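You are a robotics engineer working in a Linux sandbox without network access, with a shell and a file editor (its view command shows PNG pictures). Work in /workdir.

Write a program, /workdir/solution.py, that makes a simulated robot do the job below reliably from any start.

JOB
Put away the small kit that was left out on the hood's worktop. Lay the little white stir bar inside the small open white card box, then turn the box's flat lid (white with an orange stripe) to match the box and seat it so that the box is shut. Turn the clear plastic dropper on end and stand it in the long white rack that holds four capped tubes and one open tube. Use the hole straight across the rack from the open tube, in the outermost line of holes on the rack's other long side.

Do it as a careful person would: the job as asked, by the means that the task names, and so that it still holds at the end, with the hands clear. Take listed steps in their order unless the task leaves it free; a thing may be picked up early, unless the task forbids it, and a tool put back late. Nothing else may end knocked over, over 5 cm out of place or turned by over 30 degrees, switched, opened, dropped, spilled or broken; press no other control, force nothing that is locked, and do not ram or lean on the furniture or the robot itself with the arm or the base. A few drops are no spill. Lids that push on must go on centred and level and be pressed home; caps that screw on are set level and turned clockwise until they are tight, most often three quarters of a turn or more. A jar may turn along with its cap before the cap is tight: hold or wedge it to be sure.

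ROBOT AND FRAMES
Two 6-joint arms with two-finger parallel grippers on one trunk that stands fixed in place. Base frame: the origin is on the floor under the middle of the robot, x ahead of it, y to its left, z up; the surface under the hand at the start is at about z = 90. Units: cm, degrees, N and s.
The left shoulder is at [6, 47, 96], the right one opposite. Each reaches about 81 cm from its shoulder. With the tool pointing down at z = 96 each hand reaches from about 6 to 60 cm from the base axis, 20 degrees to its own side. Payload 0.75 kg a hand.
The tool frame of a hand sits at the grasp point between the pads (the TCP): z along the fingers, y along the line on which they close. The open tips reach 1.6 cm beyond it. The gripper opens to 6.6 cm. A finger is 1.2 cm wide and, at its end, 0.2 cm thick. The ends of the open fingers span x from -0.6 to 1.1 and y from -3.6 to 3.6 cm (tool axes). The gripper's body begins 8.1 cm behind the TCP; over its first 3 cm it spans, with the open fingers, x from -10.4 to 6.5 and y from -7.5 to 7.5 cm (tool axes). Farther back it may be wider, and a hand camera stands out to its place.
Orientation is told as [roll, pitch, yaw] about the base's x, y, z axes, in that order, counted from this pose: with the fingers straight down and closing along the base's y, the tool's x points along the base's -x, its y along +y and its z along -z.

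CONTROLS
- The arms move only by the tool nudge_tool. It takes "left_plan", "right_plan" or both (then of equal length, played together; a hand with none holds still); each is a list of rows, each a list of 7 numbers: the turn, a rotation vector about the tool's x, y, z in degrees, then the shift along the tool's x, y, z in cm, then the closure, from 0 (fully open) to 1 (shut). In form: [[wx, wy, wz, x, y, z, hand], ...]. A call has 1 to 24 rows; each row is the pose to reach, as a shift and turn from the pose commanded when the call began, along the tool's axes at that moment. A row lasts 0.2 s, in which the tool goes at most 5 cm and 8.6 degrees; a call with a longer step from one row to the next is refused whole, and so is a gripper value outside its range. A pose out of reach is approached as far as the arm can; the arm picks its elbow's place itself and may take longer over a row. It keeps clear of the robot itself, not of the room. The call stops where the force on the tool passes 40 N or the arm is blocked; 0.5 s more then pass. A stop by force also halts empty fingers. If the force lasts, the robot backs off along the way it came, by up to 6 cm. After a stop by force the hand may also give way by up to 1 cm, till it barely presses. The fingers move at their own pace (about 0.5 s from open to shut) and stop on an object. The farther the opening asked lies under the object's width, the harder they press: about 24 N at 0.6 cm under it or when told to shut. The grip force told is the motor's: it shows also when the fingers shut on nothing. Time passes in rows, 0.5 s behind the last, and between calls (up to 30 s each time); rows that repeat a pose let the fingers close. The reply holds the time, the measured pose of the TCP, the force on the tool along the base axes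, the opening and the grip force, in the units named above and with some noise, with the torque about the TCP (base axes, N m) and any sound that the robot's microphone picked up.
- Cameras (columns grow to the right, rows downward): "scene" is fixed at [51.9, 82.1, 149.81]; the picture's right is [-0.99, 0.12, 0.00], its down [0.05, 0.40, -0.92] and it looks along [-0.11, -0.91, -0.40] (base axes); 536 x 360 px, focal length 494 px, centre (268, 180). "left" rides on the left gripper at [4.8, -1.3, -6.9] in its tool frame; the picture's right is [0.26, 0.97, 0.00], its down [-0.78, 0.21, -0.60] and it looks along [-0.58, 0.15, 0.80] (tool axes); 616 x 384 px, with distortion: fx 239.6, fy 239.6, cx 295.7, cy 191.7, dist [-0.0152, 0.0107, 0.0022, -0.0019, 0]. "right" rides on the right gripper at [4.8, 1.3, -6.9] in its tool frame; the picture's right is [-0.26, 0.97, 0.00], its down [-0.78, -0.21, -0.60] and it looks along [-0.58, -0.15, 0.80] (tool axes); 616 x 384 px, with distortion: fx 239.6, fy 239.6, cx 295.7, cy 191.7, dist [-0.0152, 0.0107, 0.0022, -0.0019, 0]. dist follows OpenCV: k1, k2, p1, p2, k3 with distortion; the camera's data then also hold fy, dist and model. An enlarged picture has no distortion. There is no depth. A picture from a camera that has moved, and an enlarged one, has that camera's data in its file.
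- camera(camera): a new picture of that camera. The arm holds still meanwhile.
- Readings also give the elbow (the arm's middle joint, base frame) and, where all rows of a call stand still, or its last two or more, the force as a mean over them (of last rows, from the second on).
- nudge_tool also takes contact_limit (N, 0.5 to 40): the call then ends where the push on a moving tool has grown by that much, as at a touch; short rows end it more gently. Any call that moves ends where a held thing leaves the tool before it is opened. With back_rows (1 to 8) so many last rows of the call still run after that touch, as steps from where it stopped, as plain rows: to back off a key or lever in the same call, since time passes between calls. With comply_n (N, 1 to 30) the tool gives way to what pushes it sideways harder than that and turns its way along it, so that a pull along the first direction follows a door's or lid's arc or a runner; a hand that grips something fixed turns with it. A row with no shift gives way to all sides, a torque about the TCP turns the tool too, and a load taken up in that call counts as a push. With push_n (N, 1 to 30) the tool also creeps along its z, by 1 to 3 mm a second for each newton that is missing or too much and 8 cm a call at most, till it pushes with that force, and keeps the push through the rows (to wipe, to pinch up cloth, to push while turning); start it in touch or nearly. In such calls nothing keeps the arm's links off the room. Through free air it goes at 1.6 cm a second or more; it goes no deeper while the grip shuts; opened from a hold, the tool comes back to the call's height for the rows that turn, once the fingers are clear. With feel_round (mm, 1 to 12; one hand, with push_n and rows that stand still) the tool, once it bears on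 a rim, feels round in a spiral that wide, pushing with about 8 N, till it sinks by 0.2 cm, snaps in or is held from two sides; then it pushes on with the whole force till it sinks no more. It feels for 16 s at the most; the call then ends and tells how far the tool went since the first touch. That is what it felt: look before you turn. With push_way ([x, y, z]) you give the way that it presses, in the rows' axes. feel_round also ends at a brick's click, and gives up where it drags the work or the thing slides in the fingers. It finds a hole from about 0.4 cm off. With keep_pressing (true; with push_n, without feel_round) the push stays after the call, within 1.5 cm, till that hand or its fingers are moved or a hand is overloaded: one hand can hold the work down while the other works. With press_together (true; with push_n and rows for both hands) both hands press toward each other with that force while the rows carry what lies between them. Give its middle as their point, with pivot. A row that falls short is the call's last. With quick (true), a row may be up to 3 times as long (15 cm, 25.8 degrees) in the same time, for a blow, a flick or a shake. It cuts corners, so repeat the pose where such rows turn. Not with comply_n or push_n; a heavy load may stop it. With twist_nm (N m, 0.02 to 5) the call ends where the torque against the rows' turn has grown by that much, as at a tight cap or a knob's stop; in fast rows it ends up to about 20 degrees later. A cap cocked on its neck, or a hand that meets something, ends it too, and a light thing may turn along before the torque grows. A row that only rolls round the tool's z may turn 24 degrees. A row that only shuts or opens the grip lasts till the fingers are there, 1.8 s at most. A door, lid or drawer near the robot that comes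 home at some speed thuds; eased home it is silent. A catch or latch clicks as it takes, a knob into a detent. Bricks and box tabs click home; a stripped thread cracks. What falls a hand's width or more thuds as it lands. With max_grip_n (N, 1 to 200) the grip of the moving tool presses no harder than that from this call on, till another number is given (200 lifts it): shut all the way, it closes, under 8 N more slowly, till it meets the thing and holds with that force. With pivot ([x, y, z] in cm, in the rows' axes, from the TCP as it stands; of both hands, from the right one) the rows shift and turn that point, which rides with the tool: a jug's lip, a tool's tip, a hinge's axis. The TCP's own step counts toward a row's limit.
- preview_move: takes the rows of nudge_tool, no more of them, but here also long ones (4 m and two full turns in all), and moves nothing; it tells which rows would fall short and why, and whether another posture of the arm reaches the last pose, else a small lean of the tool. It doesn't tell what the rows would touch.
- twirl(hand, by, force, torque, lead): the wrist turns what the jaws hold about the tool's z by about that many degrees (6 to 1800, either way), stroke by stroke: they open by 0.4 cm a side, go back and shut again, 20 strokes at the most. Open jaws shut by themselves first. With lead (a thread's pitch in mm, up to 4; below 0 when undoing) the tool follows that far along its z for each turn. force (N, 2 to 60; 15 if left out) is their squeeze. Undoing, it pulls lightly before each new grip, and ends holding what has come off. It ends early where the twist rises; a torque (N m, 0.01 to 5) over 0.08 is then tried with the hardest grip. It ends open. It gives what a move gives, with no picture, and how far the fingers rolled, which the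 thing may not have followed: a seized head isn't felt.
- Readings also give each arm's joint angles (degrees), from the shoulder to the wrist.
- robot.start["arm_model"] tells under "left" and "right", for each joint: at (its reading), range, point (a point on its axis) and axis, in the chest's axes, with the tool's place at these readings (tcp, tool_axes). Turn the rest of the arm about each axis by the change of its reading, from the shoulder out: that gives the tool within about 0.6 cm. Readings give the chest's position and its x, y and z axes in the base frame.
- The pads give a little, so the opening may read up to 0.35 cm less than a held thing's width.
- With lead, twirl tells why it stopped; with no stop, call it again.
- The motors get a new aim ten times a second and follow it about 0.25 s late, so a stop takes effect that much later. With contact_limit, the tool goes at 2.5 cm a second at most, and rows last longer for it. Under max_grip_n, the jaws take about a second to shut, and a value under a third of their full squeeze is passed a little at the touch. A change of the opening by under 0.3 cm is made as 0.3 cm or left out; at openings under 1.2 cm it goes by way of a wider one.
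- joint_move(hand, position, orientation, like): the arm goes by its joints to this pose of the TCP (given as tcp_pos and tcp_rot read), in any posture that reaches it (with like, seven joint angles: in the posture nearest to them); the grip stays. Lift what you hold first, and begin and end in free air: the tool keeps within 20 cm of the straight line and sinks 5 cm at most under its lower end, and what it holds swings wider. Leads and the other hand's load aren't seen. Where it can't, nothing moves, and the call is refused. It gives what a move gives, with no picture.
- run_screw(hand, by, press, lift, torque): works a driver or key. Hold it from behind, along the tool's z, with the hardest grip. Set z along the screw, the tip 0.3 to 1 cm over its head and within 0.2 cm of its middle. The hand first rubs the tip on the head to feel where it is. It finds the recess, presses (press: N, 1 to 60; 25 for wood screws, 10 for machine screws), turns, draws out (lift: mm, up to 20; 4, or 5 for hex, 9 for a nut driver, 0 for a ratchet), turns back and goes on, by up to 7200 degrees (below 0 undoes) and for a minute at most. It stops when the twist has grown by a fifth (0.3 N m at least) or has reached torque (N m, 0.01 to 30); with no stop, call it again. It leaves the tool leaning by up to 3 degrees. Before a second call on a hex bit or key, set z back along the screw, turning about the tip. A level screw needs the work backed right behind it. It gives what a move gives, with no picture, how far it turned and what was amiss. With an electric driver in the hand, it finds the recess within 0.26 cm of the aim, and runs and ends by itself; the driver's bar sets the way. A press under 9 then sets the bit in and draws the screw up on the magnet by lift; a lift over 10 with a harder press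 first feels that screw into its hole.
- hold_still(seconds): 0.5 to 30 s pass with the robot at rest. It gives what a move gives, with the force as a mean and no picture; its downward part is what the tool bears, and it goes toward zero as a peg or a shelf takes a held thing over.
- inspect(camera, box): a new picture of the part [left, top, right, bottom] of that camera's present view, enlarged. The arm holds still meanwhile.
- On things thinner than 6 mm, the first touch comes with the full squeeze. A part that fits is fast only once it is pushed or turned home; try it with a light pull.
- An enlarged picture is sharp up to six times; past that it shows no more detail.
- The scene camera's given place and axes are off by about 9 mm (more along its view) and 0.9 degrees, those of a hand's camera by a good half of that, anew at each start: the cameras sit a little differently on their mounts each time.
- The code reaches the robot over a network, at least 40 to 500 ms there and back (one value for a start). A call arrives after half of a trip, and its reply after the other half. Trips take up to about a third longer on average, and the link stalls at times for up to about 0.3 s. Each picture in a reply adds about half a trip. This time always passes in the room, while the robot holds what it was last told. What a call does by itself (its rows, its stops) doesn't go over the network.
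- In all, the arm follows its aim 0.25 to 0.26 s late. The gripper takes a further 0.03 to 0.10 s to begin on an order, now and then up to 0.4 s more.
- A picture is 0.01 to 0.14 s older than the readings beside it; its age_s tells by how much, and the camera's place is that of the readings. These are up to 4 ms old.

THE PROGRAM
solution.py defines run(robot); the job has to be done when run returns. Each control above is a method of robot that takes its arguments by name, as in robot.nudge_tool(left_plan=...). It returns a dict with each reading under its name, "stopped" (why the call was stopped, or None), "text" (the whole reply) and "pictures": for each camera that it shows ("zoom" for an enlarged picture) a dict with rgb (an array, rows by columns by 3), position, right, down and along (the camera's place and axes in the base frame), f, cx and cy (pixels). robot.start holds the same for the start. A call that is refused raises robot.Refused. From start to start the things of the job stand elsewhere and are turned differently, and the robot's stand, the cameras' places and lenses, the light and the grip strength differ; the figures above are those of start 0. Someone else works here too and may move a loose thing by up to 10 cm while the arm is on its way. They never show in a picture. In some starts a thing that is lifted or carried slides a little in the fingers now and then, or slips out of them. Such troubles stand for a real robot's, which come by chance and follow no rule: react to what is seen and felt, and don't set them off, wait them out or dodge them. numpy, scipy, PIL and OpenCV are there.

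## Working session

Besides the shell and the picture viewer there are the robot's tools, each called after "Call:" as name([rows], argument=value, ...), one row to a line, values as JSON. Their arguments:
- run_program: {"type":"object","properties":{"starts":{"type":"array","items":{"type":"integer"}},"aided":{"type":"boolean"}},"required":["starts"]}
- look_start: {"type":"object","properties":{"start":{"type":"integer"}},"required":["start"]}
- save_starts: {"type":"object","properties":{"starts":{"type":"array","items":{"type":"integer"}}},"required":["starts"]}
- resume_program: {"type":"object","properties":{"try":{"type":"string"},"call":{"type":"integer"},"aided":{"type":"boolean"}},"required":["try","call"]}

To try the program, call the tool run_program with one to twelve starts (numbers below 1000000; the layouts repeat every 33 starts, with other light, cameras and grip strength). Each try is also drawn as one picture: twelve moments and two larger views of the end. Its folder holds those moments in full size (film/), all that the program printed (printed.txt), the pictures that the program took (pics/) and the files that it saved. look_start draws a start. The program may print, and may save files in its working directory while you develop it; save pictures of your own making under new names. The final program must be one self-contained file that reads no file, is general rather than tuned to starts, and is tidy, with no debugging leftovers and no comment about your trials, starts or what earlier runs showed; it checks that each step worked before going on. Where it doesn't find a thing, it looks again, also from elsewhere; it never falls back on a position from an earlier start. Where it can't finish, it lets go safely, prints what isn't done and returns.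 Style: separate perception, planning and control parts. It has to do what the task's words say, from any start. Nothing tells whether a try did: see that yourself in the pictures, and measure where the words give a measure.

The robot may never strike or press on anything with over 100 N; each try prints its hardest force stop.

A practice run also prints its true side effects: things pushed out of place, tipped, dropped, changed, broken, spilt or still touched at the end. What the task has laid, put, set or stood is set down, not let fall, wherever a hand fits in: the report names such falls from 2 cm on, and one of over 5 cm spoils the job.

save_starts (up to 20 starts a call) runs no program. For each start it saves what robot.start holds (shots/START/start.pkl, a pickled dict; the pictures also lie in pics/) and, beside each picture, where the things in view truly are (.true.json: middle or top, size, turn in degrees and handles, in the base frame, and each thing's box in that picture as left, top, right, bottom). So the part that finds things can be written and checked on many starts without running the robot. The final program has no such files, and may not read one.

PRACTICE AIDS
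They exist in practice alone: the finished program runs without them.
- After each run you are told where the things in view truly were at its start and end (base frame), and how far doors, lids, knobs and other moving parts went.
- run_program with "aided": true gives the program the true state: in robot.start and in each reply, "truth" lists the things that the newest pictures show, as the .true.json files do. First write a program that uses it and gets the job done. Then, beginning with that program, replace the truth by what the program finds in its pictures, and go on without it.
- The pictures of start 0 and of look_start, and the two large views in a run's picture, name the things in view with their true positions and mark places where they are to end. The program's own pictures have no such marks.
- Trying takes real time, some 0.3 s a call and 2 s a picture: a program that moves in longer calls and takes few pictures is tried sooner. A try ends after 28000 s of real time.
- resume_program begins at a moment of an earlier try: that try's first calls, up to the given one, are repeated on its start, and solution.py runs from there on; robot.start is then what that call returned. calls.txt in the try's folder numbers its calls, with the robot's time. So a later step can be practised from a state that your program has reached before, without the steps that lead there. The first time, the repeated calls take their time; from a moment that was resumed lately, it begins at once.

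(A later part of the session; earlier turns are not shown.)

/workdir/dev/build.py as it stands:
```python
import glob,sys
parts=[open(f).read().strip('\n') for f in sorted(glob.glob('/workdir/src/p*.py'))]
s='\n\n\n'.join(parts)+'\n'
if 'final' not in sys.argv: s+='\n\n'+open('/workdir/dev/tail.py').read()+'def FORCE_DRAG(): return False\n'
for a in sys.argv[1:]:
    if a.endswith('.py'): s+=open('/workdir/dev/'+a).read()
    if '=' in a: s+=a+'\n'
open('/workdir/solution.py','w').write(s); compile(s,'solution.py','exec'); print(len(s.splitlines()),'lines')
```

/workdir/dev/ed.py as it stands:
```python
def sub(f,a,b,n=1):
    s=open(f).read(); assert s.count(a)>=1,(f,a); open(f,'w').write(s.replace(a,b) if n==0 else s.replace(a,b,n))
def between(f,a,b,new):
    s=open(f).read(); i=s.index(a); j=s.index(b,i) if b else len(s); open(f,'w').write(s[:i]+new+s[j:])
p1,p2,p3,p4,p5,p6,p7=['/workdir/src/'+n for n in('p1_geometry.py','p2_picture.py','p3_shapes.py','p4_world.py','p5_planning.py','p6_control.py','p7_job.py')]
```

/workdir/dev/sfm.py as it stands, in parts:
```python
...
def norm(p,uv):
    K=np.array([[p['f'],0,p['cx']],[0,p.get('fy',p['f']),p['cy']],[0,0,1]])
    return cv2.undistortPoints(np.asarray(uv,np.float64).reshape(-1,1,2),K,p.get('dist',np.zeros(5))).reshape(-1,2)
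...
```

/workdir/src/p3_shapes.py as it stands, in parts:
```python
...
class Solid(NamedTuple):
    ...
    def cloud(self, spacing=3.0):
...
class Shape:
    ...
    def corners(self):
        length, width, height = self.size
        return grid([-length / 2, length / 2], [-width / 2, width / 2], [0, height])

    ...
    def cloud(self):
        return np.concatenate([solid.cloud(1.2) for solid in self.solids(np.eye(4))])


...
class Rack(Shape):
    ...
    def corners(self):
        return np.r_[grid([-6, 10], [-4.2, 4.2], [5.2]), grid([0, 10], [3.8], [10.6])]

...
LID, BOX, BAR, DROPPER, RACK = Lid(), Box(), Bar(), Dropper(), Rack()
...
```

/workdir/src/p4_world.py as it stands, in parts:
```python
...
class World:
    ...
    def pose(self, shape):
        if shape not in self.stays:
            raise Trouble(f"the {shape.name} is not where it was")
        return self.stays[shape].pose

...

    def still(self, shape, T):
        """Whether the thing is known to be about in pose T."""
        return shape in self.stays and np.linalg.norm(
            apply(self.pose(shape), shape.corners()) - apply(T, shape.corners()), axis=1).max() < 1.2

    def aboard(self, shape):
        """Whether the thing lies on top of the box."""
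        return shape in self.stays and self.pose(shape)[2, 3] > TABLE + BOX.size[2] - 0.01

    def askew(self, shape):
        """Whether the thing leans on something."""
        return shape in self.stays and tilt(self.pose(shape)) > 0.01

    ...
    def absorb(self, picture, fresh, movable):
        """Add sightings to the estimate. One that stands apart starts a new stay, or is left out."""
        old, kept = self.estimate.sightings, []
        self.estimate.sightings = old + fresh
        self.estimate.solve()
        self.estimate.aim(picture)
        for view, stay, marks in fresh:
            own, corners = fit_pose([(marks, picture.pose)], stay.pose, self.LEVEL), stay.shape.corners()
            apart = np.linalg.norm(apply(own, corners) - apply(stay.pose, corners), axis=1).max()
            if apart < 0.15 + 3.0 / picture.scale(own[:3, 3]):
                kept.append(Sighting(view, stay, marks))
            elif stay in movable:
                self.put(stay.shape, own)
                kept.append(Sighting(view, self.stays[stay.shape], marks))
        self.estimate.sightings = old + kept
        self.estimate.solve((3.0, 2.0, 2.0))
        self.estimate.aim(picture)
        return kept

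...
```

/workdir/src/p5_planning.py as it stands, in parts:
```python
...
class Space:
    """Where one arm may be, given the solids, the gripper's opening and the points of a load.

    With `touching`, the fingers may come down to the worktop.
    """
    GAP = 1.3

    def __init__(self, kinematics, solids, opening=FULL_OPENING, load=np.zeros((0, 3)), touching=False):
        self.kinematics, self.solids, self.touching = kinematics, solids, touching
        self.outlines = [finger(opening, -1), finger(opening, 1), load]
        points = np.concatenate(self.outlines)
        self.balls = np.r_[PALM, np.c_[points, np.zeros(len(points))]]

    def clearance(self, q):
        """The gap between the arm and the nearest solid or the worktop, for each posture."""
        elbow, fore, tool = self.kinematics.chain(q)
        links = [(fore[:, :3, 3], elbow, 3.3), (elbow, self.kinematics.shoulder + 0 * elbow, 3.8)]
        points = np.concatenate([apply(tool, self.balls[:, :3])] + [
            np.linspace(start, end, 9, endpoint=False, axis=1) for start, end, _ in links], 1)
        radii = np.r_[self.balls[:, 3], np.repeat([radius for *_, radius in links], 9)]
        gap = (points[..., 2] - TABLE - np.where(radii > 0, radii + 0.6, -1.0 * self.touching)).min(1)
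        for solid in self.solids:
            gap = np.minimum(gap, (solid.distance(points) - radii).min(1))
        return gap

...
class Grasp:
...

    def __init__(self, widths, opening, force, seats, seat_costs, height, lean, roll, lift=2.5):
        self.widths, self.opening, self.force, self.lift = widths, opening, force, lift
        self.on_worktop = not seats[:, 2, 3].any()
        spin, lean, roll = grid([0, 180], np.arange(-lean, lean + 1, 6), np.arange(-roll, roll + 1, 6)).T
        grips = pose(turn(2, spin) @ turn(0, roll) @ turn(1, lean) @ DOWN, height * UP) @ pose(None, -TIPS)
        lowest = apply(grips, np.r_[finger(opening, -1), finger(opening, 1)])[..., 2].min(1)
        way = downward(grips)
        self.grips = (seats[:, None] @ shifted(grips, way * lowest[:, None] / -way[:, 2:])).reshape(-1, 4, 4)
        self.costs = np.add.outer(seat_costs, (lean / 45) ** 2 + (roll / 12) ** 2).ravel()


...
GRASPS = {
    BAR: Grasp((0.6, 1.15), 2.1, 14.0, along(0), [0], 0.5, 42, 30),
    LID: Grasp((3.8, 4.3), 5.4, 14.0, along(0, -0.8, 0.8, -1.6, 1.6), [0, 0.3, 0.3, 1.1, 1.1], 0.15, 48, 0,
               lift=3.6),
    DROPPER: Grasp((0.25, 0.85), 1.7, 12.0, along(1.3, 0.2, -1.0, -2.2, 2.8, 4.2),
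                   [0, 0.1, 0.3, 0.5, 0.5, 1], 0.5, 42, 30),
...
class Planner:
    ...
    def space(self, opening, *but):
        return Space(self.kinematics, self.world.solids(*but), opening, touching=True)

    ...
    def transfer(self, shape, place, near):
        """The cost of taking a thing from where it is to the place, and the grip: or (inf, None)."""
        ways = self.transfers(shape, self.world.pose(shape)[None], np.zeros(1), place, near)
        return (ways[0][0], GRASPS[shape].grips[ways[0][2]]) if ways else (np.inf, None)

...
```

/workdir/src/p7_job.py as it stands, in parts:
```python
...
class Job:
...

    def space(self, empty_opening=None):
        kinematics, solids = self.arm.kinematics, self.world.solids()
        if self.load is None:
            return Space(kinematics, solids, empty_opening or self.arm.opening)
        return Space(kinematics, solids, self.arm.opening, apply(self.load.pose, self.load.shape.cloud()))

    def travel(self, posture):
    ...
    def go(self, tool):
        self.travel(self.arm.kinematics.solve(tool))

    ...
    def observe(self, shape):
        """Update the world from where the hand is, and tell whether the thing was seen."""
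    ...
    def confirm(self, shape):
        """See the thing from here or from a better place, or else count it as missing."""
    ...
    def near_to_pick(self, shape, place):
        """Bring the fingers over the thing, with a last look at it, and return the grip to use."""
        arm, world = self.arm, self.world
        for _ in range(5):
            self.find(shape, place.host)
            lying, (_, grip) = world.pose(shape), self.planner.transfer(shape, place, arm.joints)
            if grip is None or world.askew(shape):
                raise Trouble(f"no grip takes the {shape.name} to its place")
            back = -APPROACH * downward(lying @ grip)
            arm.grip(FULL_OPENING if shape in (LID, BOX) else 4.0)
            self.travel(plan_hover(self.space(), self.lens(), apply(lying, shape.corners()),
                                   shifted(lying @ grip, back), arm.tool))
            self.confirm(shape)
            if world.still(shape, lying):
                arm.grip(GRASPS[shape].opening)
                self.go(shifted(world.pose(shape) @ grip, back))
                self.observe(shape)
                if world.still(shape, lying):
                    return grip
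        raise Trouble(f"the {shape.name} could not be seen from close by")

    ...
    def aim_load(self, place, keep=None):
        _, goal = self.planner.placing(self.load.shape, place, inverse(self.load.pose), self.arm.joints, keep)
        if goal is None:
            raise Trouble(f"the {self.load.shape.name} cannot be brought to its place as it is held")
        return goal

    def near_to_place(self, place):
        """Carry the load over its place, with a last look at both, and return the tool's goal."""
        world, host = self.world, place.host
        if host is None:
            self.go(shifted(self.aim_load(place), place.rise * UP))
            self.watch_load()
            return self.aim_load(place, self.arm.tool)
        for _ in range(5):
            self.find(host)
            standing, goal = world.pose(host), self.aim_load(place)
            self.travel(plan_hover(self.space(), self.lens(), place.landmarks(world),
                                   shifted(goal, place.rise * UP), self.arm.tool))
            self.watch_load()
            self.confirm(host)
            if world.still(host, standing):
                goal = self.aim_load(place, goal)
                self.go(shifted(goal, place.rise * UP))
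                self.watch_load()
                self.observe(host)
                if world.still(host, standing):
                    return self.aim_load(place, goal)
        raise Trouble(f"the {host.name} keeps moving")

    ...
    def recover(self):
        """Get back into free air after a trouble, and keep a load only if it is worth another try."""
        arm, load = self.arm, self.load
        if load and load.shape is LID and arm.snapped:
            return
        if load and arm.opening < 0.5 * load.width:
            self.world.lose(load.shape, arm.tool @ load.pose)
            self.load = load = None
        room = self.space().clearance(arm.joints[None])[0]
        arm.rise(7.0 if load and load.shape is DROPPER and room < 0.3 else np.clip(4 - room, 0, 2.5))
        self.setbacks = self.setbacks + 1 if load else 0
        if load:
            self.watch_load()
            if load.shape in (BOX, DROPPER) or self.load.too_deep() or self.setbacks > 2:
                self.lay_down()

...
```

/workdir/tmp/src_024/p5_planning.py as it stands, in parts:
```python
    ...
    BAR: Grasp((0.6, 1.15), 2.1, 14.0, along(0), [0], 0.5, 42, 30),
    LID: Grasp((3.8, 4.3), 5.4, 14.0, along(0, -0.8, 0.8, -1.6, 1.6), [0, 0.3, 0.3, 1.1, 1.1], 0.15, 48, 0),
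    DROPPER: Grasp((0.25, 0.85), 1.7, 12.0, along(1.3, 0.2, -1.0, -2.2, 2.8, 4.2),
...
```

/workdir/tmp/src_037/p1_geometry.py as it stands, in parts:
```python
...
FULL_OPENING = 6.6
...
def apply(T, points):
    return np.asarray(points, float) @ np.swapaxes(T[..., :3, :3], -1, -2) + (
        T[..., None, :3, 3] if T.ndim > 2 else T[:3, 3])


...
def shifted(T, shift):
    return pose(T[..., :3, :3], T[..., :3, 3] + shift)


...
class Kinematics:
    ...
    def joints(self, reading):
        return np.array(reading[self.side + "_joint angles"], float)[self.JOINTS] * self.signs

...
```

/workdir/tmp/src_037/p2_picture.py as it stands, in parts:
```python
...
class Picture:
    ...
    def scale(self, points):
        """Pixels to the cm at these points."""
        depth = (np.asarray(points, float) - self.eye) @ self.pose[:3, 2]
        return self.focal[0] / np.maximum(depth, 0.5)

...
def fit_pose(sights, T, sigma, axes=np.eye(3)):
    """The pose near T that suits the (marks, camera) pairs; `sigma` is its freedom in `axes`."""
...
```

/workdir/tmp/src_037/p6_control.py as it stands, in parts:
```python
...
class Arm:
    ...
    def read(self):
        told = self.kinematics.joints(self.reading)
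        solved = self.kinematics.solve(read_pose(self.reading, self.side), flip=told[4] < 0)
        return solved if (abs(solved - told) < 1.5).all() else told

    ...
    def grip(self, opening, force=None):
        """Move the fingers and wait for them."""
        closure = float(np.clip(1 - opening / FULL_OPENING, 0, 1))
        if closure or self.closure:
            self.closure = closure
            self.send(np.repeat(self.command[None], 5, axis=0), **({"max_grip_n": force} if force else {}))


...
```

```bash
cd /workdir && cat > /tmp/t.py <<'EOF'
from ed import *
sub(p5, '''    """Where one arm may be, given the solids, the gripper's opening and the points of a load.

    With `touching`, the fingers may come down to the worktop.
    """
    GAP = 1.3

    def __init__(self, kinematics, solids, opening=FULL_OPENING, load=np.zeros((0, 3)), touching=False):
        self.kinematics, self.solids, self.touching = kinematics, solids, touching
''', '''    """Where one arm may be, given the solids, the gripper's opening and the points of a load.

    The `floor` is the height over the worktop that the fingers and the load have to keep.
    """
    GAP = 1.3
    TOUCHING, OVER_LOOSE_THINGS = -1.0, 2.0

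    def __init__(self, kinematics, solids, floor, opening, load=np.zeros((0, 3))):
        self.kinematics, self.solids, self.floor = kinematics, solids, floor
''')
sub(p5, "np.where(radii > 0, radii + 0.6, -1.0 * self.touching)).min(1)", "np.where(radii > 0, radii + max(self.floor, 0.6), self.floor)).min(1)")
sub(p5, "return Space(self.kinematics, self.world.solids(*but), opening, touching=True)", "return Space(self.kinematics, self.world.solids(*but), Space.TOUCHING, opening)")
sub(p5, "height, lean, roll, lift=2.5):", "height, lean, roll, lift=3.6):")
sub(p5, """[0, 0.3, 0.3, 1.1, 1.1], 0.15, 48, 0,
               lift=3.6),""", """[0, 0.3, 0.3, 1.1, 1.1], 0.15, 48, 0),""")
sub(p7, '''    def space(self, empty_opening=None):
        kinematics, solids = self.arm.kinematics, self.world.solids()
        if self.load is None:
            return Space(kinematics, solids, empty_opening or self.arm.opening)
        return Space(kinematics, solids, self.arm.opening, apply(self.load.pose, self.load.shape.cloud()))
''', '''    def space(self, empty_opening=None, floor=Space.OVER_LOOSE_THINGS):
        arm, load, solids = self.arm, self.load, self.world.solids()
        if load is None:
            return Space(arm.kinematics, solids, floor, empty_opening or arm.opening)
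        return Space(arm.kinematics, solids, floor, arm.opening, apply(load.pose, load.shape.cloud()))
''')
sub(p7, "room = self.space().clearance(arm.joints[None])[0]", "room = self.space(floor=0.0).clearance(arm.joints[None])[0]")
sub(p7, "np.clip(4 - room, 0, 2.5))", "np.clip(4 - room, 0, 3.5))")
sub(p7, '''            lying, (_, grip) = world.pose(shape), self.planner.transfer(shape, place, arm.joints)
            if grip is None or world.askew(shape):''', '''            lying, (_, grip) = world.pose(shape), self.planner.transfer(shape, place, arm.joints)
            layout = world.layout(shape, BOX)
            if grip is None or world.askew(shape):''')
sub(p7, '''            self.confirm(shape)
            if world.still(shape, lying):
                arm.grip(GRASPS[shape].opening)
                self.go(shifted(world.pose(shape) @ grip, back))
                self.observe(shape)
                if world.still(shape, lying):
                    return grip
''', '''            for watched in [shape] if world.aboard(LID) else layout:
                self.confirm(watched)
            if world.still(layout):
                arm.grip(GRASPS[shape].opening)
                self.go(shifted(world.pose(shape) @ grip, back))
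                self.observe(shape)
                if world.still(layout):
                    return grip
''')
sub(p7, "standing, goal = world.pose(host), self.aim_load(place)", "goal, layout = self.aim_load(place), world.layout(host)")
s=open(p7).read().replace("world.still(host, standing)","world.still(layout)"); open(p7,'w').write(s)
sub(p4, '''    def still(self, shape, T):
        """Whether the thing is known to be about in pose T."""
        return shape in self.stays and np.linalg.norm(
            apply(self.pose(shape), shape.corners()) - apply(T, shape.corners()), axis=1).max() < 1.2
''', '''    def layout(self, *shapes):
        return {shape: self.pose(shape) for shape in shapes if shape in self.stays}

    def still(self, layout):
        """Whether the things are known to be about where they were in that layout."""
        return all(shape in self.stays and shape.apart(self.pose(shape), T) < 1.2 for shape, T in layout.items())
''')
sub(p4, '''            own, corners = fit_pose([(marks, picture.pose)], stay.pose, self.LEVEL), stay.shape.corners()
            apart = np.linalg.norm(apply(own, corners) - apply(stay.pose, corners), axis=1).max()
            if apart < 0.15 + 3.0 / picture.scale(own[:3, 3]):''', '''            own = fit_pose([(marks, picture.pose)], stay.pose, self.LEVEL)
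            if stay.shape.apart(own, stay.pose) < 0.15 + 3.0 / picture.scale(own[:3, 3]):''')
EOF
dev/x /tmp/t.py; cat src/p3_shapes.py
```

```text
# ----------------------------------------------------------------------------------------------
# Perception 2: what the things look like, and how they are found and measured in one picture
# ----------------------------------------------------------------------------------------------

def flat(x, y, yaw, lift=0.0):
    """The pose of a thing that lies level, its underside `lift` above the worktop."""
    return pose(turn(2, yaw), np.stack(np.broadcast_arrays(x, y, TABLE + lift), -1))


def levelled(T, lift=0.0):
    return flat(*T[:2, 3], heading(T[:, 0]), lift)


def row(start, end, count=4):
    return np.linspace(start, end, count)


def ring(radius, first=0.0, last=330.0, count=12):
    return radius * turn(2, np.linspace(first, last, count))[:, :2, 0]


def sides(length, width):
    """The four sides of a rectangle: middle, half the side as a vector, outward direction."""
    return [(out * np.dot(abs(out), [length, width, 0]) / 2,
             np.cross(UP, out) * np.dot(abs(out), [width, length, 0]) / 2, out)
            for out in (X, Y, -X, -Y)]


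def ridge(values, shown):
    """For each four values across a band, by how much both inner ones outdo their outer neighbours."""
    values, shown = values.reshape(len(values), -1, 4), shown.reshape(len(shown), -1, 4)
    return np.where(shown.all(2), (values[..., 1:3] - values[..., [0, 3]]).min(2), 0.0)


class Solid(NamedTuple):
    """An upright block, its sides rounded out by a radius that runs from its foot to its top."""
    foot: np.ndarray
    size: tuple
    radius: tuple = (0.0, 0.0)
    margin: float = 0.0

    def distance(self, points):
        local = (points - self.foot[:3, 3]) @ self.foot[:3, :3]
        beyond = abs(local[..., :2]) - np.array(self.size[:2]) / 2
        side = (np.linalg.norm(np.maximum(beyond, 0), axis=-1) + np.minimum(beyond.max(-1), 0)
                - np.interp(local[..., 2], [0, self.size[2]], self.radius))
        over = local[..., 2] - self.size[2]
        return (np.hypot(np.maximum(side, 0), np.maximum(over, 0))
                + np.minimum(np.maximum(side, over), 0) - self.margin)

    def cloud(self, spacing=3.0):
        steps = [np.linspace(0, 1, 2 + int(s / spacing)) for s in self.size]
        points = (grid(*steps) - [0.5, 0.5, 0]) * self.size
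        if max(self.radius):
            radii = np.interp(points[:, 2], [0, self.size[2]], self.radius)[:, None, None]
            points = points[:, None] + radii * np.c_[ring(1.0), np.zeros(12)]
        return apply(self.foot, points.reshape(-1, 3))


def block(T, x, y, z, radius=(0.0, 0.0), margin=0.0):
    """The solid that spans these ranges of frame T."""
    return Solid(T @ pose(None, [np.mean(x), np.mean(y), z[0]]), tuple(np.ptp([x, y, z], axis=1)),
                 radius, margin)


class Probe(NamedTuple):
    """On a level plane through a thing, `inner` points outdo `outer` ones by about `contrast`."""
    channel: str
    height: float
    inner: np.ndarray
    outer: np.ndarray
    contrast: float
    least: float = 0.0
    weight: float = 1.0

    def vote(self, inner, outer):
        excess, headroom = inner - outer - self.least, np.clip((256 - outer) / 70, 0.3, 1)
        return excess / (abs(excess) + self.contrast * headroom)

    def points(self):
        level = np.r_[self.inner, self.outer]
        return np.c_[level, np.full(len(level), self.height)]


def side_probes(length, width, inset, outset, channel, height, contrast, centre=(0.0, 0.0)):
    """Probes along the sides of a rectangle, two to a long side."""
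    probes = []
    for middle, half, out in sides(length, width):
        for part in ([(-0.8, -0.1), (0.1, 0.8)] if out[1] else [(-0.5, 0.5)]):
            line = (middle + row(*part)[:, None] * half)[:, :2] + centre
            probes.append(Probe(channel, height, line - inset * out[:2], line + outset * out[:2],
                                contrast))
    return probes


class Shape:
    """A thing's looks. Its frame lies in the middle of its underside, x along its length.

    Views that fall on its top with a sine under `steep` may mistake one part of it for another.
    It is measured where a share `glimpse` of its probes shows, and by no fewer than `fewest` marks.
    """
    name, size, period, probes = "", (0.0, 0.0, 0.0), 180.0, []
    yaw_step, play, sure, steep, lead = 5.0, 0.0, 0.45, 0.0, np.zeros(3)
    glimpse, fewest = 0.3, 4

    def edges(self, eye):
        return []

    def corners(self):
        length, width, height = self.size
        return grid([-length / 2, length / 2], [-width / 2, width / 2], [0, height])

    def surroundings(self):
        """Points on the worktop round the thing."""
        return np.concatenate([middle + row(-1, 1, 5)[:, None] * half + 0.7 * out
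                               for middle, half, out in sides(*self.size[:2])])

    def solids(self, T):
        return [Solid(T, self.size, margin=0.2)]

    def cloud(self):
        return np.concatenate([solid.cloud(1.2) for solid in self.solids(np.eye(4))])


class Lid(Shape):
    name, size, period = "lid", (7.2, 4.2, 0.3), 360.0
    STRIPE, STRIPE_AT = (6.4, 1.0), 1.3
    probes = (side_probes(*STRIPE, 0.45, 0.7, "orange", 0.3, 25, (0, STRIPE_AT))
              + [p for p in side_probes(*size[:2], 0.45, 0.7, "bright", 0.3, 15)
                 if p.inner[:, 1].min() < 1])

    def edges(self, eye):
        top = self.size[2] * UP
        edges = [Edge(middle - half + top + self.STRIPE_AT * Y,
                      middle + half + top + self.STRIPE_AT * Y, out, "orange", least=12)
                 for middle, half, out in sides(*self.STRIPE)]
        for middle, half, out in sides(*self.size[:2]):
            seen = max(0.0, unit(eye - middle) @ out)
            level = top / 2 if seen else top
            edges.append(Edge(middle - 0.9 * half + level, middle + 0.9 * half + level, out,
                              slack=0.02 + 0.15 * seen))
        return edges


class Box(Shape):
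    name, size = "box", (7.0, 4.0, 2.7)
    WALL = 0.3
    probes = (side_probes(6.7, 3.7, 0.0, 0.6, "bright", 2.7, 10)
              + side_probes(6.7, 3.7, 0.0, -0.5, "bright", 2.7, 10))

    def edges(self, eye):
        top, edges = self.size[2] * UP, []
        faces = [(eye - middle) @ out > 0 for middle, _, out in sides(*self.size[:2])]
        for i, (middle, half, out) in enumerate(sides(*self.size[:2])):
            inner = middle - self.WALL * out + top
            edges.append(Edge(inner - 0.7 * half, inner + 0.7 * half, -out, slack=0.04))
            if unit(eye - middle) @ out > 0.25:
                edges.append(Edge(middle - 0.8 * half, middle + 0.8 * half, out, slack=0.08))
            elif not faces[i]:
                edges.append(Edge(middle - 0.8 * half + top, middle + 0.8 * half + top, out))
            if faces[i] != faces[(i + 1) % 4]:
                corner = middle + half
                away = unit(np.cross(UP, corner - eye))
                edges.append(Edge(corner + 0.25 * top, corner + 0.9 * top,
                                  away * np.sign(away @ (out + unit(half))), slack=0.06))
        return edges

    def holds_bar(self, picture, T):
        """Whether a bright band like the stir bar shows on the floor of the box in pose T."""
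        inside = picture.through(apply(T, grid([-3.1, 3.1], [-1.6, 1.6], [self.size[2]])))
        x, y, yaw = grid(row(-1.3, 1.3, 9), row(-1.2, 1.2, 21), np.arange(-60, 61, 7.5)).T
        poses = T @ pose(turn(2, yaw), np.c_[x, y, 0 * x + self.WALL]) @ BAR.axis
        points = apply(poses, grid(row(-1.2, 1.2, 5), [-0.75, -0.25, 0.25, 0.75], [0]))
        shade = np.log(picture.sample(picture.channel("bright"), picture.project(points)) + 20)
        return np.median(ridge(shade, inside.shows(points)), axis=1).max() > 0.15


class Rod(Shape):
    """A round thing about the x of its `axis` frame, with straight stretches and round ends."""
    axis, channel, stretches, ends = np.eye(4), "bright", [], []

    def edges(self, eye):
        eye, edges = apply(inverse(self.axis), eye), []
        across = unit(np.cross(X, eye))
        for start, end, radius in self.stretches:
            edges += [Edge(start * X + radius * out, end * X + radius * out, out, self.channel, 0.04)
                      for out in (across, -across)]
        for place, radius in self.ends:
            out = unit(np.cross(across, place * X - eye))
            out *= np.sign(out[0] * place)
            tip = place * X + radius * out
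            half = max(0.1, 0.35 * radius) * across
            edges.append(Edge(tip - half, tip + half, out, self.channel, 0.08, reach=2.0))
        return [edge.moved(self.axis) for edge in edges]


class Bar(Rod):
    name, size, axis = "stir bar", (3.8, 1.0, 1.0), pose(None, 0.5 * UP)
    stretches, ends = [(-1.3, 1.3, 0.5)], [(-1.4, 0.5), (1.4, 0.5)]
    probes = [Probe("bright", 0.5, row((s * 1.0, 0), (s * 1.5, 0), 2),
                    row((s * 2.6, -0.3), (s * 2.6, 0.3), 3), 35, weight=2) for s in (-1, 1)] + [
        Probe("bright", 0.5, row((x - 0.4, 0), (x + 0.4, 0), 3),
              row((x - 0.4, y), (x + 0.4, y), 3), 35) for x in (-1.1, 0, 1.1) for y in (-1.05, 1.05)]


class Dropper(Rod):
    """Its tip lies toward +x."""
    name, size, period, channel = "dropper", (15.5, 1.3, 1.3), 360.0, "pale"
    axis, yaw_step, play = pose(turn(1, 1.7), 0.53 * UP), 2.5, 3.5
    stretches = [(-6.6, -4.2, 0.64), (-2.6, 0.0, 0.35), (0.0, 1.8, 0.32), (1.8, 3.6, 0.28),
                 (3.6, 5.4, 0.23), (5.4, 7.2, 0.18)]
    ends, TIP = [(-7.1, 0.6), (7.55, 0.15)], 7.7
    lead = apply(axis, TIP * X)
    probes = [Probe("pale", 0.55, row((start, s * inner), (end, s * inner), 6),
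                    row((start, s * outer), (end, s * outer), 6), 10)
              for start, end, inner, outer in [(-7.0, -5.6, 0.4, 1.2), (-5.4, -4.0, 0.4, 1.2),
                                               (-2.8, -0.2, 0.1, 0.8), (0.0, 2.6, 0.1, 0.8),
                                               (2.8, 4.8, 0.0, 0.65), (5.0, 7.0, 0.0, 0.55)]
              for s in (-1, 1)]
    probes += [Probe("pale", 0.55, row((-7.1, -0.3), (-7.1, 0.3)), row((-8.4, -0.3), (-8.4, 0.3)), 10),
               Probe("pale", 0.55, row((6.4, 0), (7.2, 0)), row((8.1, 0), (8.9, 0)), 6),
               Probe("pale", 0.55, grid([-4.6, -4.2], [-0.5, 0.5]), grid([-2.6, -2.2], [-0.6, 0.6]), 6)]

    def solids(self, T):
        return [block(T, (-7.75, -3.2), (-0.65, 0.65), (0, 1.4), margin=0.2),
                block(T, (-3.2, 7.75), (-0.4, 0.4), (0, 1.0), margin=0.2)]

    def upright(self, T):
        return T is not None and -(T @ self.axis)[2, 0] > np.cos(np.radians(15))

    def standing(self, pictures, mouth, depth):
        """Its pose, however it leans, in a hole that is seen from the side; None if it is not there."""
        options = grid([-0.5, 0, 0.5], [-0.5, 0, 0.5], [0], row(-0.54, 0.54, 37), row(-0.54, 0.54, 37), [1])
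        through, up = np.hsplit(options[np.hypot(*options[:, 3:5].T) < 0.56], 2)
        tips, up = mouth + through - depth * up, unit(up)
        stations = np.r_[row(7.3, 10.3), row(12.0, 14.4)]
        offsets = np.where(stations[:, None] < 11, [-0.65, -0.15, 0.15, 0.65], [-0.9, -0.4, 0.4, 0.9])
        axis, votes = tips[:, None] + stations[:, None] * up[:, None], 0.0
        for picture in pictures:
            points = axis[:, :, None] + offsets[..., None] * unit(np.cross(up, picture.eye - tips))[:, None, None]
            excess = ridge(picture.sample(picture.channel("lime"), picture.project(points)), picture.shows(points))
            votes = votes + np.mean(excess / (abs(excess) + 6), axis=1) / len(pictures)
        best = np.argsort(votes)[-5:]
        tip, down = tips[best].mean(0), -unit(up[best].mean(0))
        across = unit(np.cross(down, X))
        T = pose(np.stack([down, across, np.cross(down, across)], 1), tip - self.TIP * down) @ inverse(self.axis)
        print("standing", votes.max(), (tip - depth * down / -down[2] - mouth)[:2], np.degrees(-down[:2]))
        return T if votes.max() > 0.25 else None


class Rack(Shape):
    """Four lines of twelve holes. The five tubes stand side by side in the line toward +y."""
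    name, size, period, yaw_step, sure, steep = "rack", (23.6, 8.3, 5.2), 360.0, 4.0, 0.55, 0.5
    glimpse, fewest = 0.1, 12
    PITCH, FLOOR = 1.9, 0.5
    OPEN_TUBE, CAPS = 6, {7: "red", 8: "blue", 9: "blue", 10: "red"}

    def __init__(self):
        self.probes, self.wires = [], []
        for column, colour in self.CAPS.items():
            cap = self.hole(column, 3)[:2]
            for first in (0, 180):
                inner = cap + ring(0.55, first, first + 135, 4)
                if colour == "red":
                    probe = Probe(colour, 9.9, inner, cap + ring(1.6, first + 20, first + 160, 4), 10, 30, 4)
                else:
                    probe = Probe(colour, 9.9, inner, np.array([self.hole(c, 3)[:2] for c in (7, 10)]), 60)
                self.probes.append(probe)
        top = self.size[2] - 0.05
        for column in np.arange(2.5, 10):
            self.wires.append(Edge(self.hole(column, -0.4, top), self.hole(column, 2.4, top), X,
                                   slack=0.05, ridge=0.3))
        for line, first in grid([-0.5, 0.5, 1.5, 2.5], [2.5, 6.0]):
            self.wires.append(Edge(self.hole(first, line, top), self.hole(first + 3.5, line, top), Y,
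                                   slack=0.07, ridge=0.3))
        for wire in self.wires[::2] + self.wires[9::2]:
            line, beside = row(wire.start, wire.end, 5)[:, :2], 0.45 * wire.outward[:2]
            self.probes.append(Probe("bright", top, line, np.r_[line - beside, line + beside], 20))

    def hole(self, column, line, height=0.0):
        return np.array([(column - 5.5) * self.PITCH, (line - 1.5) * self.PITCH, height])

    def edges(self, eye):
        return self.wires

    def corners(self):
        return np.r_[grid([-6, 10], [-4.2, 4.2], [5.2]), grid([0, 10], [3.8], [10.6])]

    def solids(self, T):
        return [Solid(T, self.size, margin=0.3), block(T, (-2, 10), (1.9, 3.8), (0, 10.6), margin=0.8)]


class Hood:
    """The hood's fixtures, placed by the flask of cyan liquid that stands on the hotplate."""
    WORK = np.array([[-15.0, 7.0], [15.0, 46.0]])
    LIQUID = np.concatenate([np.c_[ring(radius, 0, 350, 36), np.full(36, height)]
                             for radius, height in [(6.3, 10.3), (4.3, 18.7)]])

    def __init__(self, T, doubt):
        self.pose, self.doubt = T, doubt

    @classmethod
    def likeness(cls, picture, T, near):
        """The area of the flask's outline that is cyan, less the area that is not, in cm2 at `near`."""
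        pixels = picture.project(apply(T, cls.LIQUID))
        pixels = pixels[pixels[:, 0] > NOWHERE]
        if len(pixels) < 3:
            return 0.0
        inside = np.zeros_like(picture.free, np.uint8)
        cv2.fillConvexPoly(inside, cv2.convexHull(np.rint(16 * pixels).astype(np.int32)), 1, shift=4)
        inside = (inside > 0) & (picture.free > 0)
        votes = np.clip((picture.channel("cyan")[inside] - 15) / 12, -0.7, 1)
        return votes.sum() * (np.linalg.norm(picture.eye - near[:3, 3] - 14 * UP) / picture.focal[0]) ** 2

    @classmethod
    def find(cls, pictures, doubt, near=None):
        """The hood as these pictures show it, or None."""
        def support(T, start):
            return sum(cls.likeness(picture, T, start) for picture in pictures)

        starts = [] if near is None else [near]
        for picture in pictures if near is None else []:
            for blob in blobs(picture, "cyan", 30, 200):
                x, y, _ = picture.at_height(blob.mean(0), TABLE + 14)
                starts += [flat(x, y, 0.0)] if 25 < x < 65 and abs(y) < 80 else []
        best, merit = None, 30.0
        for start in starts:
            T = start
            for step in (3, 3, 1.5, 1.5, 0.7, 0.7, 0.3, 0.3):
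                T = max(shifted(T, step * grid([0, -1, 1], [0, -1, 1], [0])), key=lambda T: support(T, start))
            best, merit = (cls(T, doubt), support(T, T)) if support(T, T) > merit else (best, merit)
        return best

    def area(self):
        return self.pose[:2, 3] + self.WORK

    def patches(self, with_rack):
        """Parts of the worktop, each as points, that one picture apiece can cover."""
        parts = [((-14, -1), (10, 25)), ((-14, -1), (25, 40)), ((-2, 11), (25, 40)), ((-2, 11), (10, 25))]
        patches = [grid(np.linspace(*x, 3), np.linspace(*y, 3), [0]) for x, y in parts]
        patches += [grid([14, 22], [11, 18, 25], [5, 10])] if with_rack else []
        patches += [self.LIQUID[::4]] if self.doubt else []
        return [apply(self.pose, patch) for patch in patches]

    def blanket(self, far, height):
        """A layer over the work area that stands for things not yet found."""
        return block(self.pose, (self.WORK[0, 0], far), self.WORK[:, 1], (0, height))

    def fixtures(self):
        """Hotplate, flask, thermometer and stand, then the hood's post and its sill."""
        T, axis = self.pose, (0, 0)
        return [block(T, (-15.1, 8.7), (-7.9, 7.5), (0, 7.8), margin=0.8),
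                block(T, axis, axis, (0, 10), (7.6, 7.6), 0.8),
                block(T, axis, axis, (10, 13), (6.6, 6.6), 1.2),
                block(T, axis, axis, (13, 25), (6.6, 2.2), 1.5),
                block(T, axis, axis, (25, 42), (2.2, 2.2), 1.5),
                block(T, (0, 9), (-1.5, 1.5), (33, 42), margin=1.5),
                block(T, (7.5, 7.5), axis, (0, 50), (0.8, 0.8), 1.5),
                block(T, (-19.4, -16.0), (40.5, 43.4), (0, 90), margin=1.5),
                block(T, (-23, -16), (-20, 60), (0, 0.6))]

    def solids(self):
        """The fixtures, and the other apparatus behind the rack and to both sides of the work."""
        T = self.pose
        others = [block(T, (24, 50), (-60, 100), (0, 80), margin=1.0),
                  block(T, (-16, 30), (-42, -19), (0, 36)),
                  block(T, (10, 30), (48, 100), (0, 16), margin=1.0)]
        return [s._replace(margin=s.margin + self.doubt) for s in self.fixtures() + others]


LID, BOX, BAR, DROPPER, RACK = Lid(), Box(), Bar(), Dropper(), Rack()


def share_shown(picture, shape, T):
    """The share of the shape's probes that the picture shows."""
    return np.average([picture.shows(apply(T, probe.points())).all() for probe in shape.probes],
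                      weights=[probe.weight for probe in shape.probes])


class Match(NamedTuple):
    """A place for a shape, the share of its probes that are in view there, and their mean vote."""
    pose: np.ndarray
    seen: float
    score: float


def spot(picture, shape, area, yaws, lift=0.0, handicap=None, benefit=0.1, step=0.15):
    """The best Match within `area` (two corners); a hidden probe's vote is `benefit`."""
    reach = int(np.ceil(max(np.linalg.norm(p.outer, axis=1).max() for p in shape.probes) / step)) + 1
    xs, ys = (low + step * np.arange(-reach, (high - low) / step + reach + 1)
              for low, high in np.transpose(area))
    floor = np.stack(np.meshgrid(xs, ys, indexing="ij"), -1)
    inside = np.s_[reach:-reach, reach:-reach]
    planes = {}
    for channel, height in {(p.channel, p.height) for p in shape.probes}:
        pixels = picture.project(np.dstack([floor, np.full(floor.shape[:2], TABLE + lift + height)]))
        values = cv2.GaussianBlur(picture.sample(picture.channel(channel), pixels), (0, 0), 0.6)
        planes[channel, height] = np.where(picture.sample(picture.free, pixels, 0) > 0.99, values,
                                           np.float32(np.nan))
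    rows, columns = floor[inside].shape[:2]
    handicap = 0.0 if handicap is None else handicap(floor[inside])

    def mean(plane, points):
        return sum(plane[i:i + rows, j:j + columns]
                   for i, j in reach + np.rint(points / step).astype(int)) / len(points)

    best, match, count = -np.inf, None, sum(probe.weight for probe in shape.probes)
    for yaw in yaws:
        back, total, seen = turn(2, yaw)[:2, :2].T, 0.0, 0.0
        for probe in shape.probes:
            plane = planes[probe.channel, probe.height]
            vote = probe.weight * probe.vote(mean(plane, probe.inner @ back), mean(plane, probe.outer @ back))
            shown = np.isfinite(vote)
            total, seen = total + np.where(shown, vote, 0), seen + np.float32(probe.weight) * shown
        merit = (total + benefit * (count - seen)) / count - handicap
        i = np.unravel_index(merit.argmax(), merit.shape)
        if merit[i] > best:
            best = merit[i]
            match = Match(flat(*floor[inside][i], yaw, lift), seen[i] / count, total[i] / max(seen[i], 1))
    return match


def spot_near(picture, shape, T, slack, sweep=10.0):
    """The best Match within `slack` cm and `sweep` degrees of pose T."""
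    centre, slack = T[:2, 3], max(slack, shape.play)
    yaws = heading(T[:, 0]) + np.linspace(-sweep, sweep, 1 + 2 * round(2 * sweep / shape.yaw_step))
    return spot(picture, shape, [centre - slack, centre + slack], yaws, T[2, 3] - TABLE,
                lambda xy: 0.04 * ((xy - centre) ** 2).sum(-1) / slack ** 2, benefit=0.6)


def measure(picture, shape, T, reach):
    """Marks, in the shape's frame, of those edges that show within `reach` cm of pose T."""
    pixels = max(1.5, reach * float(picture.scale(T[:3, 3])))
    found = [measure_edge(picture, edge.moved(T), pixels * edge.reach)
             for edge in shape.edges(apply(inverse(T), picture.eye))]
    return Marks.join([f[0] for f in found if f]).moved(inverse(T))


def trace(pictures, shape, T, freedom, reaches, axes=np.eye(3)):
    """Measure the shape's edges near pose T, refitting T after each pass: (last marks, pose)."""
    marks, first = None, T
    for reach in reaches:
        marks = [measure(picture, shape, T, reach) for picture in pictures]
        T = fit_pose(list(zip(marks, (picture.pose for picture in pictures))), first, freedom, axes)
    return marks, T


def scores(picture, shape, poses):
    """The mean vote of the shape's probes at each of these poses; a hidden probe's vote is small."""
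    votes = []
    for probe in shape.probes:
        pixels = picture.project(apply(poses, probe.points()))
        inner, outer = np.hsplit(picture.sample(picture.channel(probe.channel), pixels), [len(probe.inner)])
        shown = (picture.sample(picture.free, pixels, outside=0) > 0.99).all(1)
        votes.append(np.where(shown, probe.vote(inner.mean(1), outer.mean(1)), 0.25))
    return np.average(votes, axis=0, weights=[probe.weight for probe in shape.probes])


def tumbled(pictures, shape, T):
    """The pose near T, free in all six ways, in which the pictures best show the shape."""
    rng = np.random.default_rng(0)
    for spread in np.geomspace(1, 0.12, 12):
        twists = spread * rng.normal(0, [0.7, 0.7, 0.7, 14, 14, 7], (500, 6))
        poses = displaced(T, np.r_[np.zeros((1, 6)), twists])
        sunk = np.maximum(TABLE - apply(poses, shape.corners())[..., 2].min(1), 0)
        T = poses[np.argmax(np.mean([scores(p, shape, poses) for p in pictures], axis=0) - 0.2 * sunk)]
    return trace(pictures, shape, T, [1, 1, 1, 12, 12, 8], (0.6, 0.4, 0.25, 0.15))[1]


def centred(held, pinched):
    """A held thing's pose in the tool's frame, once the fingers have drawn this point between them."""
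    across = held[:3, np.argmax(abs(held[1, :2]))]
    axis = np.cross(across, Y * np.sign(across[1]))
    rotation = from_rotvec(np.degrees(axis[2]) * UP) @ held[:3, :3]
    return pose(rotation, apply(held, pinched) * [1, 0, 1] - rotation @ pinched)


def trace_held_lid(picture, held):
    """The lid's pose between the fingers, near `held`; the picture is placed in the tool's frame."""
    x, z, pitch = grid(row(-0.9, 0.9, 7), row(-0.6, 0.6, 5), row(-24, 24, 9)).T
    slid = pose(turn(1, pitch), TIPS + np.c_[x, 0 * x, z]) @ pose(None, -TIPS) @ held
    change = x ** 2 + z ** 2 + (pitch / 15) ** 2
    fits, support = [], []
    for start in [held, *slid[np.argsort(0.05 * change - scores(picture, LID, slid))[:4]]]:
        (marks,), T = trace([picture], LID, start, [0.3, 0.03, 0.2, 0.5, 3.0, 1.0], (0.4, 0.25, 0.15))
        misfit, _ = marks.residuals(picture.pose, T)
        support.append(np.sum(1 / (1 + (misfit / 2) ** 2)) + (start is held))
        fits.append(T)
    print("held", difference(fits[np.argmax(support)], held).round(2), np.array(support))
    return fits[np.argmax(support)]


def trace_held_dropper(picture, held):
    """The same for the dropper, of which the camera can only tell how it sits sideways."""
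    along = held[:3, 0]
    axes = np.stack([along, unit(np.cross(np.cross(along, Y), along)), unit(np.cross(along, Y))], 1)
    T = trace([picture], DROPPER, held, [0.01, 0.1, 0.01, 0.01, 0.01, 2.5], (0.4, 0.25, 0.15), axes)[1]
    print("held", (difference(T, held).reshape(2, 3) @ axes).ravel().round(2), scores(picture, DROPPER, np.array([held, T])))
    return T


def finger_edges(opening):
    """The straight parts of the open fingers' outlines, in the tool's frame."""
    edges = []
    for s in (-1, 1):
        back, front, outer, back_root, outer_root = (
            np.array([x, s * (opening / 2 + y), z]) for x, y, z in
            [(-0.19, 0, 1.6), (0.8, 0, 1.6), (0.8, 0.19, 1.6), (-1.43, 0.34, -2), (1.33, 1.31, -1)])
        edges += [Edge(back, back_root, X, slack=0.005), Edge(back, front, -UP, slack=0.005),
                  Edge(outer, outer_root, -X, slack=0.005)]
    return edges


def trace_fingers(picture, mount, opening, search):
    """Marks of the fingers in the tool's frame; with `search` the mount may be a cm or two off."""
    placed, picture.pose, edges = picture.pose, mount, finger_edges(opening)
    zoom = picture.focal[0] / 240
    if search:
        shifts, support = grid(*[np.arange(-45, 46, 1.5) / 240] * 2), 0.0
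        shade = np.log(picture.channel("bright") + 20)
        for edge in edges:
            _, plane, normal = edge_samples(picture, edge, 12)
            beside, on = (picture.sample(shade, picture.pixel(plane + shifts[:, None] + s * normal))
                          for s in (-0.01, 0.01))
            support = support + np.clip(beside - on, 0, 0.7).sum(1)
        picture.pose = shifted(mount, -9.5 * mount[:3, :2] @ shifts[support.argmax()])
    for reach in (12, 6, 3, 2) if search else (3,):
        found = [measure_edge(picture, edge, reach * zoom, masked=False) for edge in edges]
        marks = Marks.join([f[0] for f in found if f and f[1] > 10])
        tool = fit_pose([(marks, mount)], mount @ inverse(picture.pose), [1, 1, 1, 0.3, 0.3, 0.3])
        picture.pose = inverse(tool) @ mount
    picture.pose = placed
    return marks
```

```bash
cd /workdir && cat > /tmp/t.py <<'EOF'
from ed import *
sub(p3, '''    def surroundings(self):''', '''    def apart(self, T, other):
        return np.linalg.norm(apply(T, self.corners()) - apply(other, self.corners()), axis=1).max()

    def surroundings(self):''')
EOF
dev/x /tmp/t.py; grep -n "Space(" src/*.py dev/*.py | head -20; python dev/build.py
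```

```text
src/p5_planning.py:365:        return Space(self.kinematics, self.world.solids(*but), Space.TOUCHING, opening)
src/p7_job.py:71:            return Space(arm.kinematics, solids, floor, empty_opening or arm.opening)
src/p7_job.py:72:        return Space(arm.kinematics, solids, floor, arm.opening, apply(load.pose, load.shape.cloud()))
dev/t15.py:17:    K,W,RK=setup(i); W.remove(BAR); W.remove(LID); P=W.pose(DROPPER); sp=Space(K,W.solids(DROPPER),1.9,touching=True)
dev/t16.py:3:    K,W,RK=setup(i); W.remove(BAR); W.remove(LID); P=W.pose(BOX); sp=Space(K,W.solids(BOX),5.0,touching=True)
dev/t16.py:12:K,W,RK=setup(8); P=W.pose(BAR); sp=Space(K,W.solids(BAR),2.1,touching=True); g=GRASPS[BAR]; q=K.solve(P@g.grips); ok=np.isfinite(sp.strain(q)); c=sp.clearance(q[ok]); 
2497 lines
```

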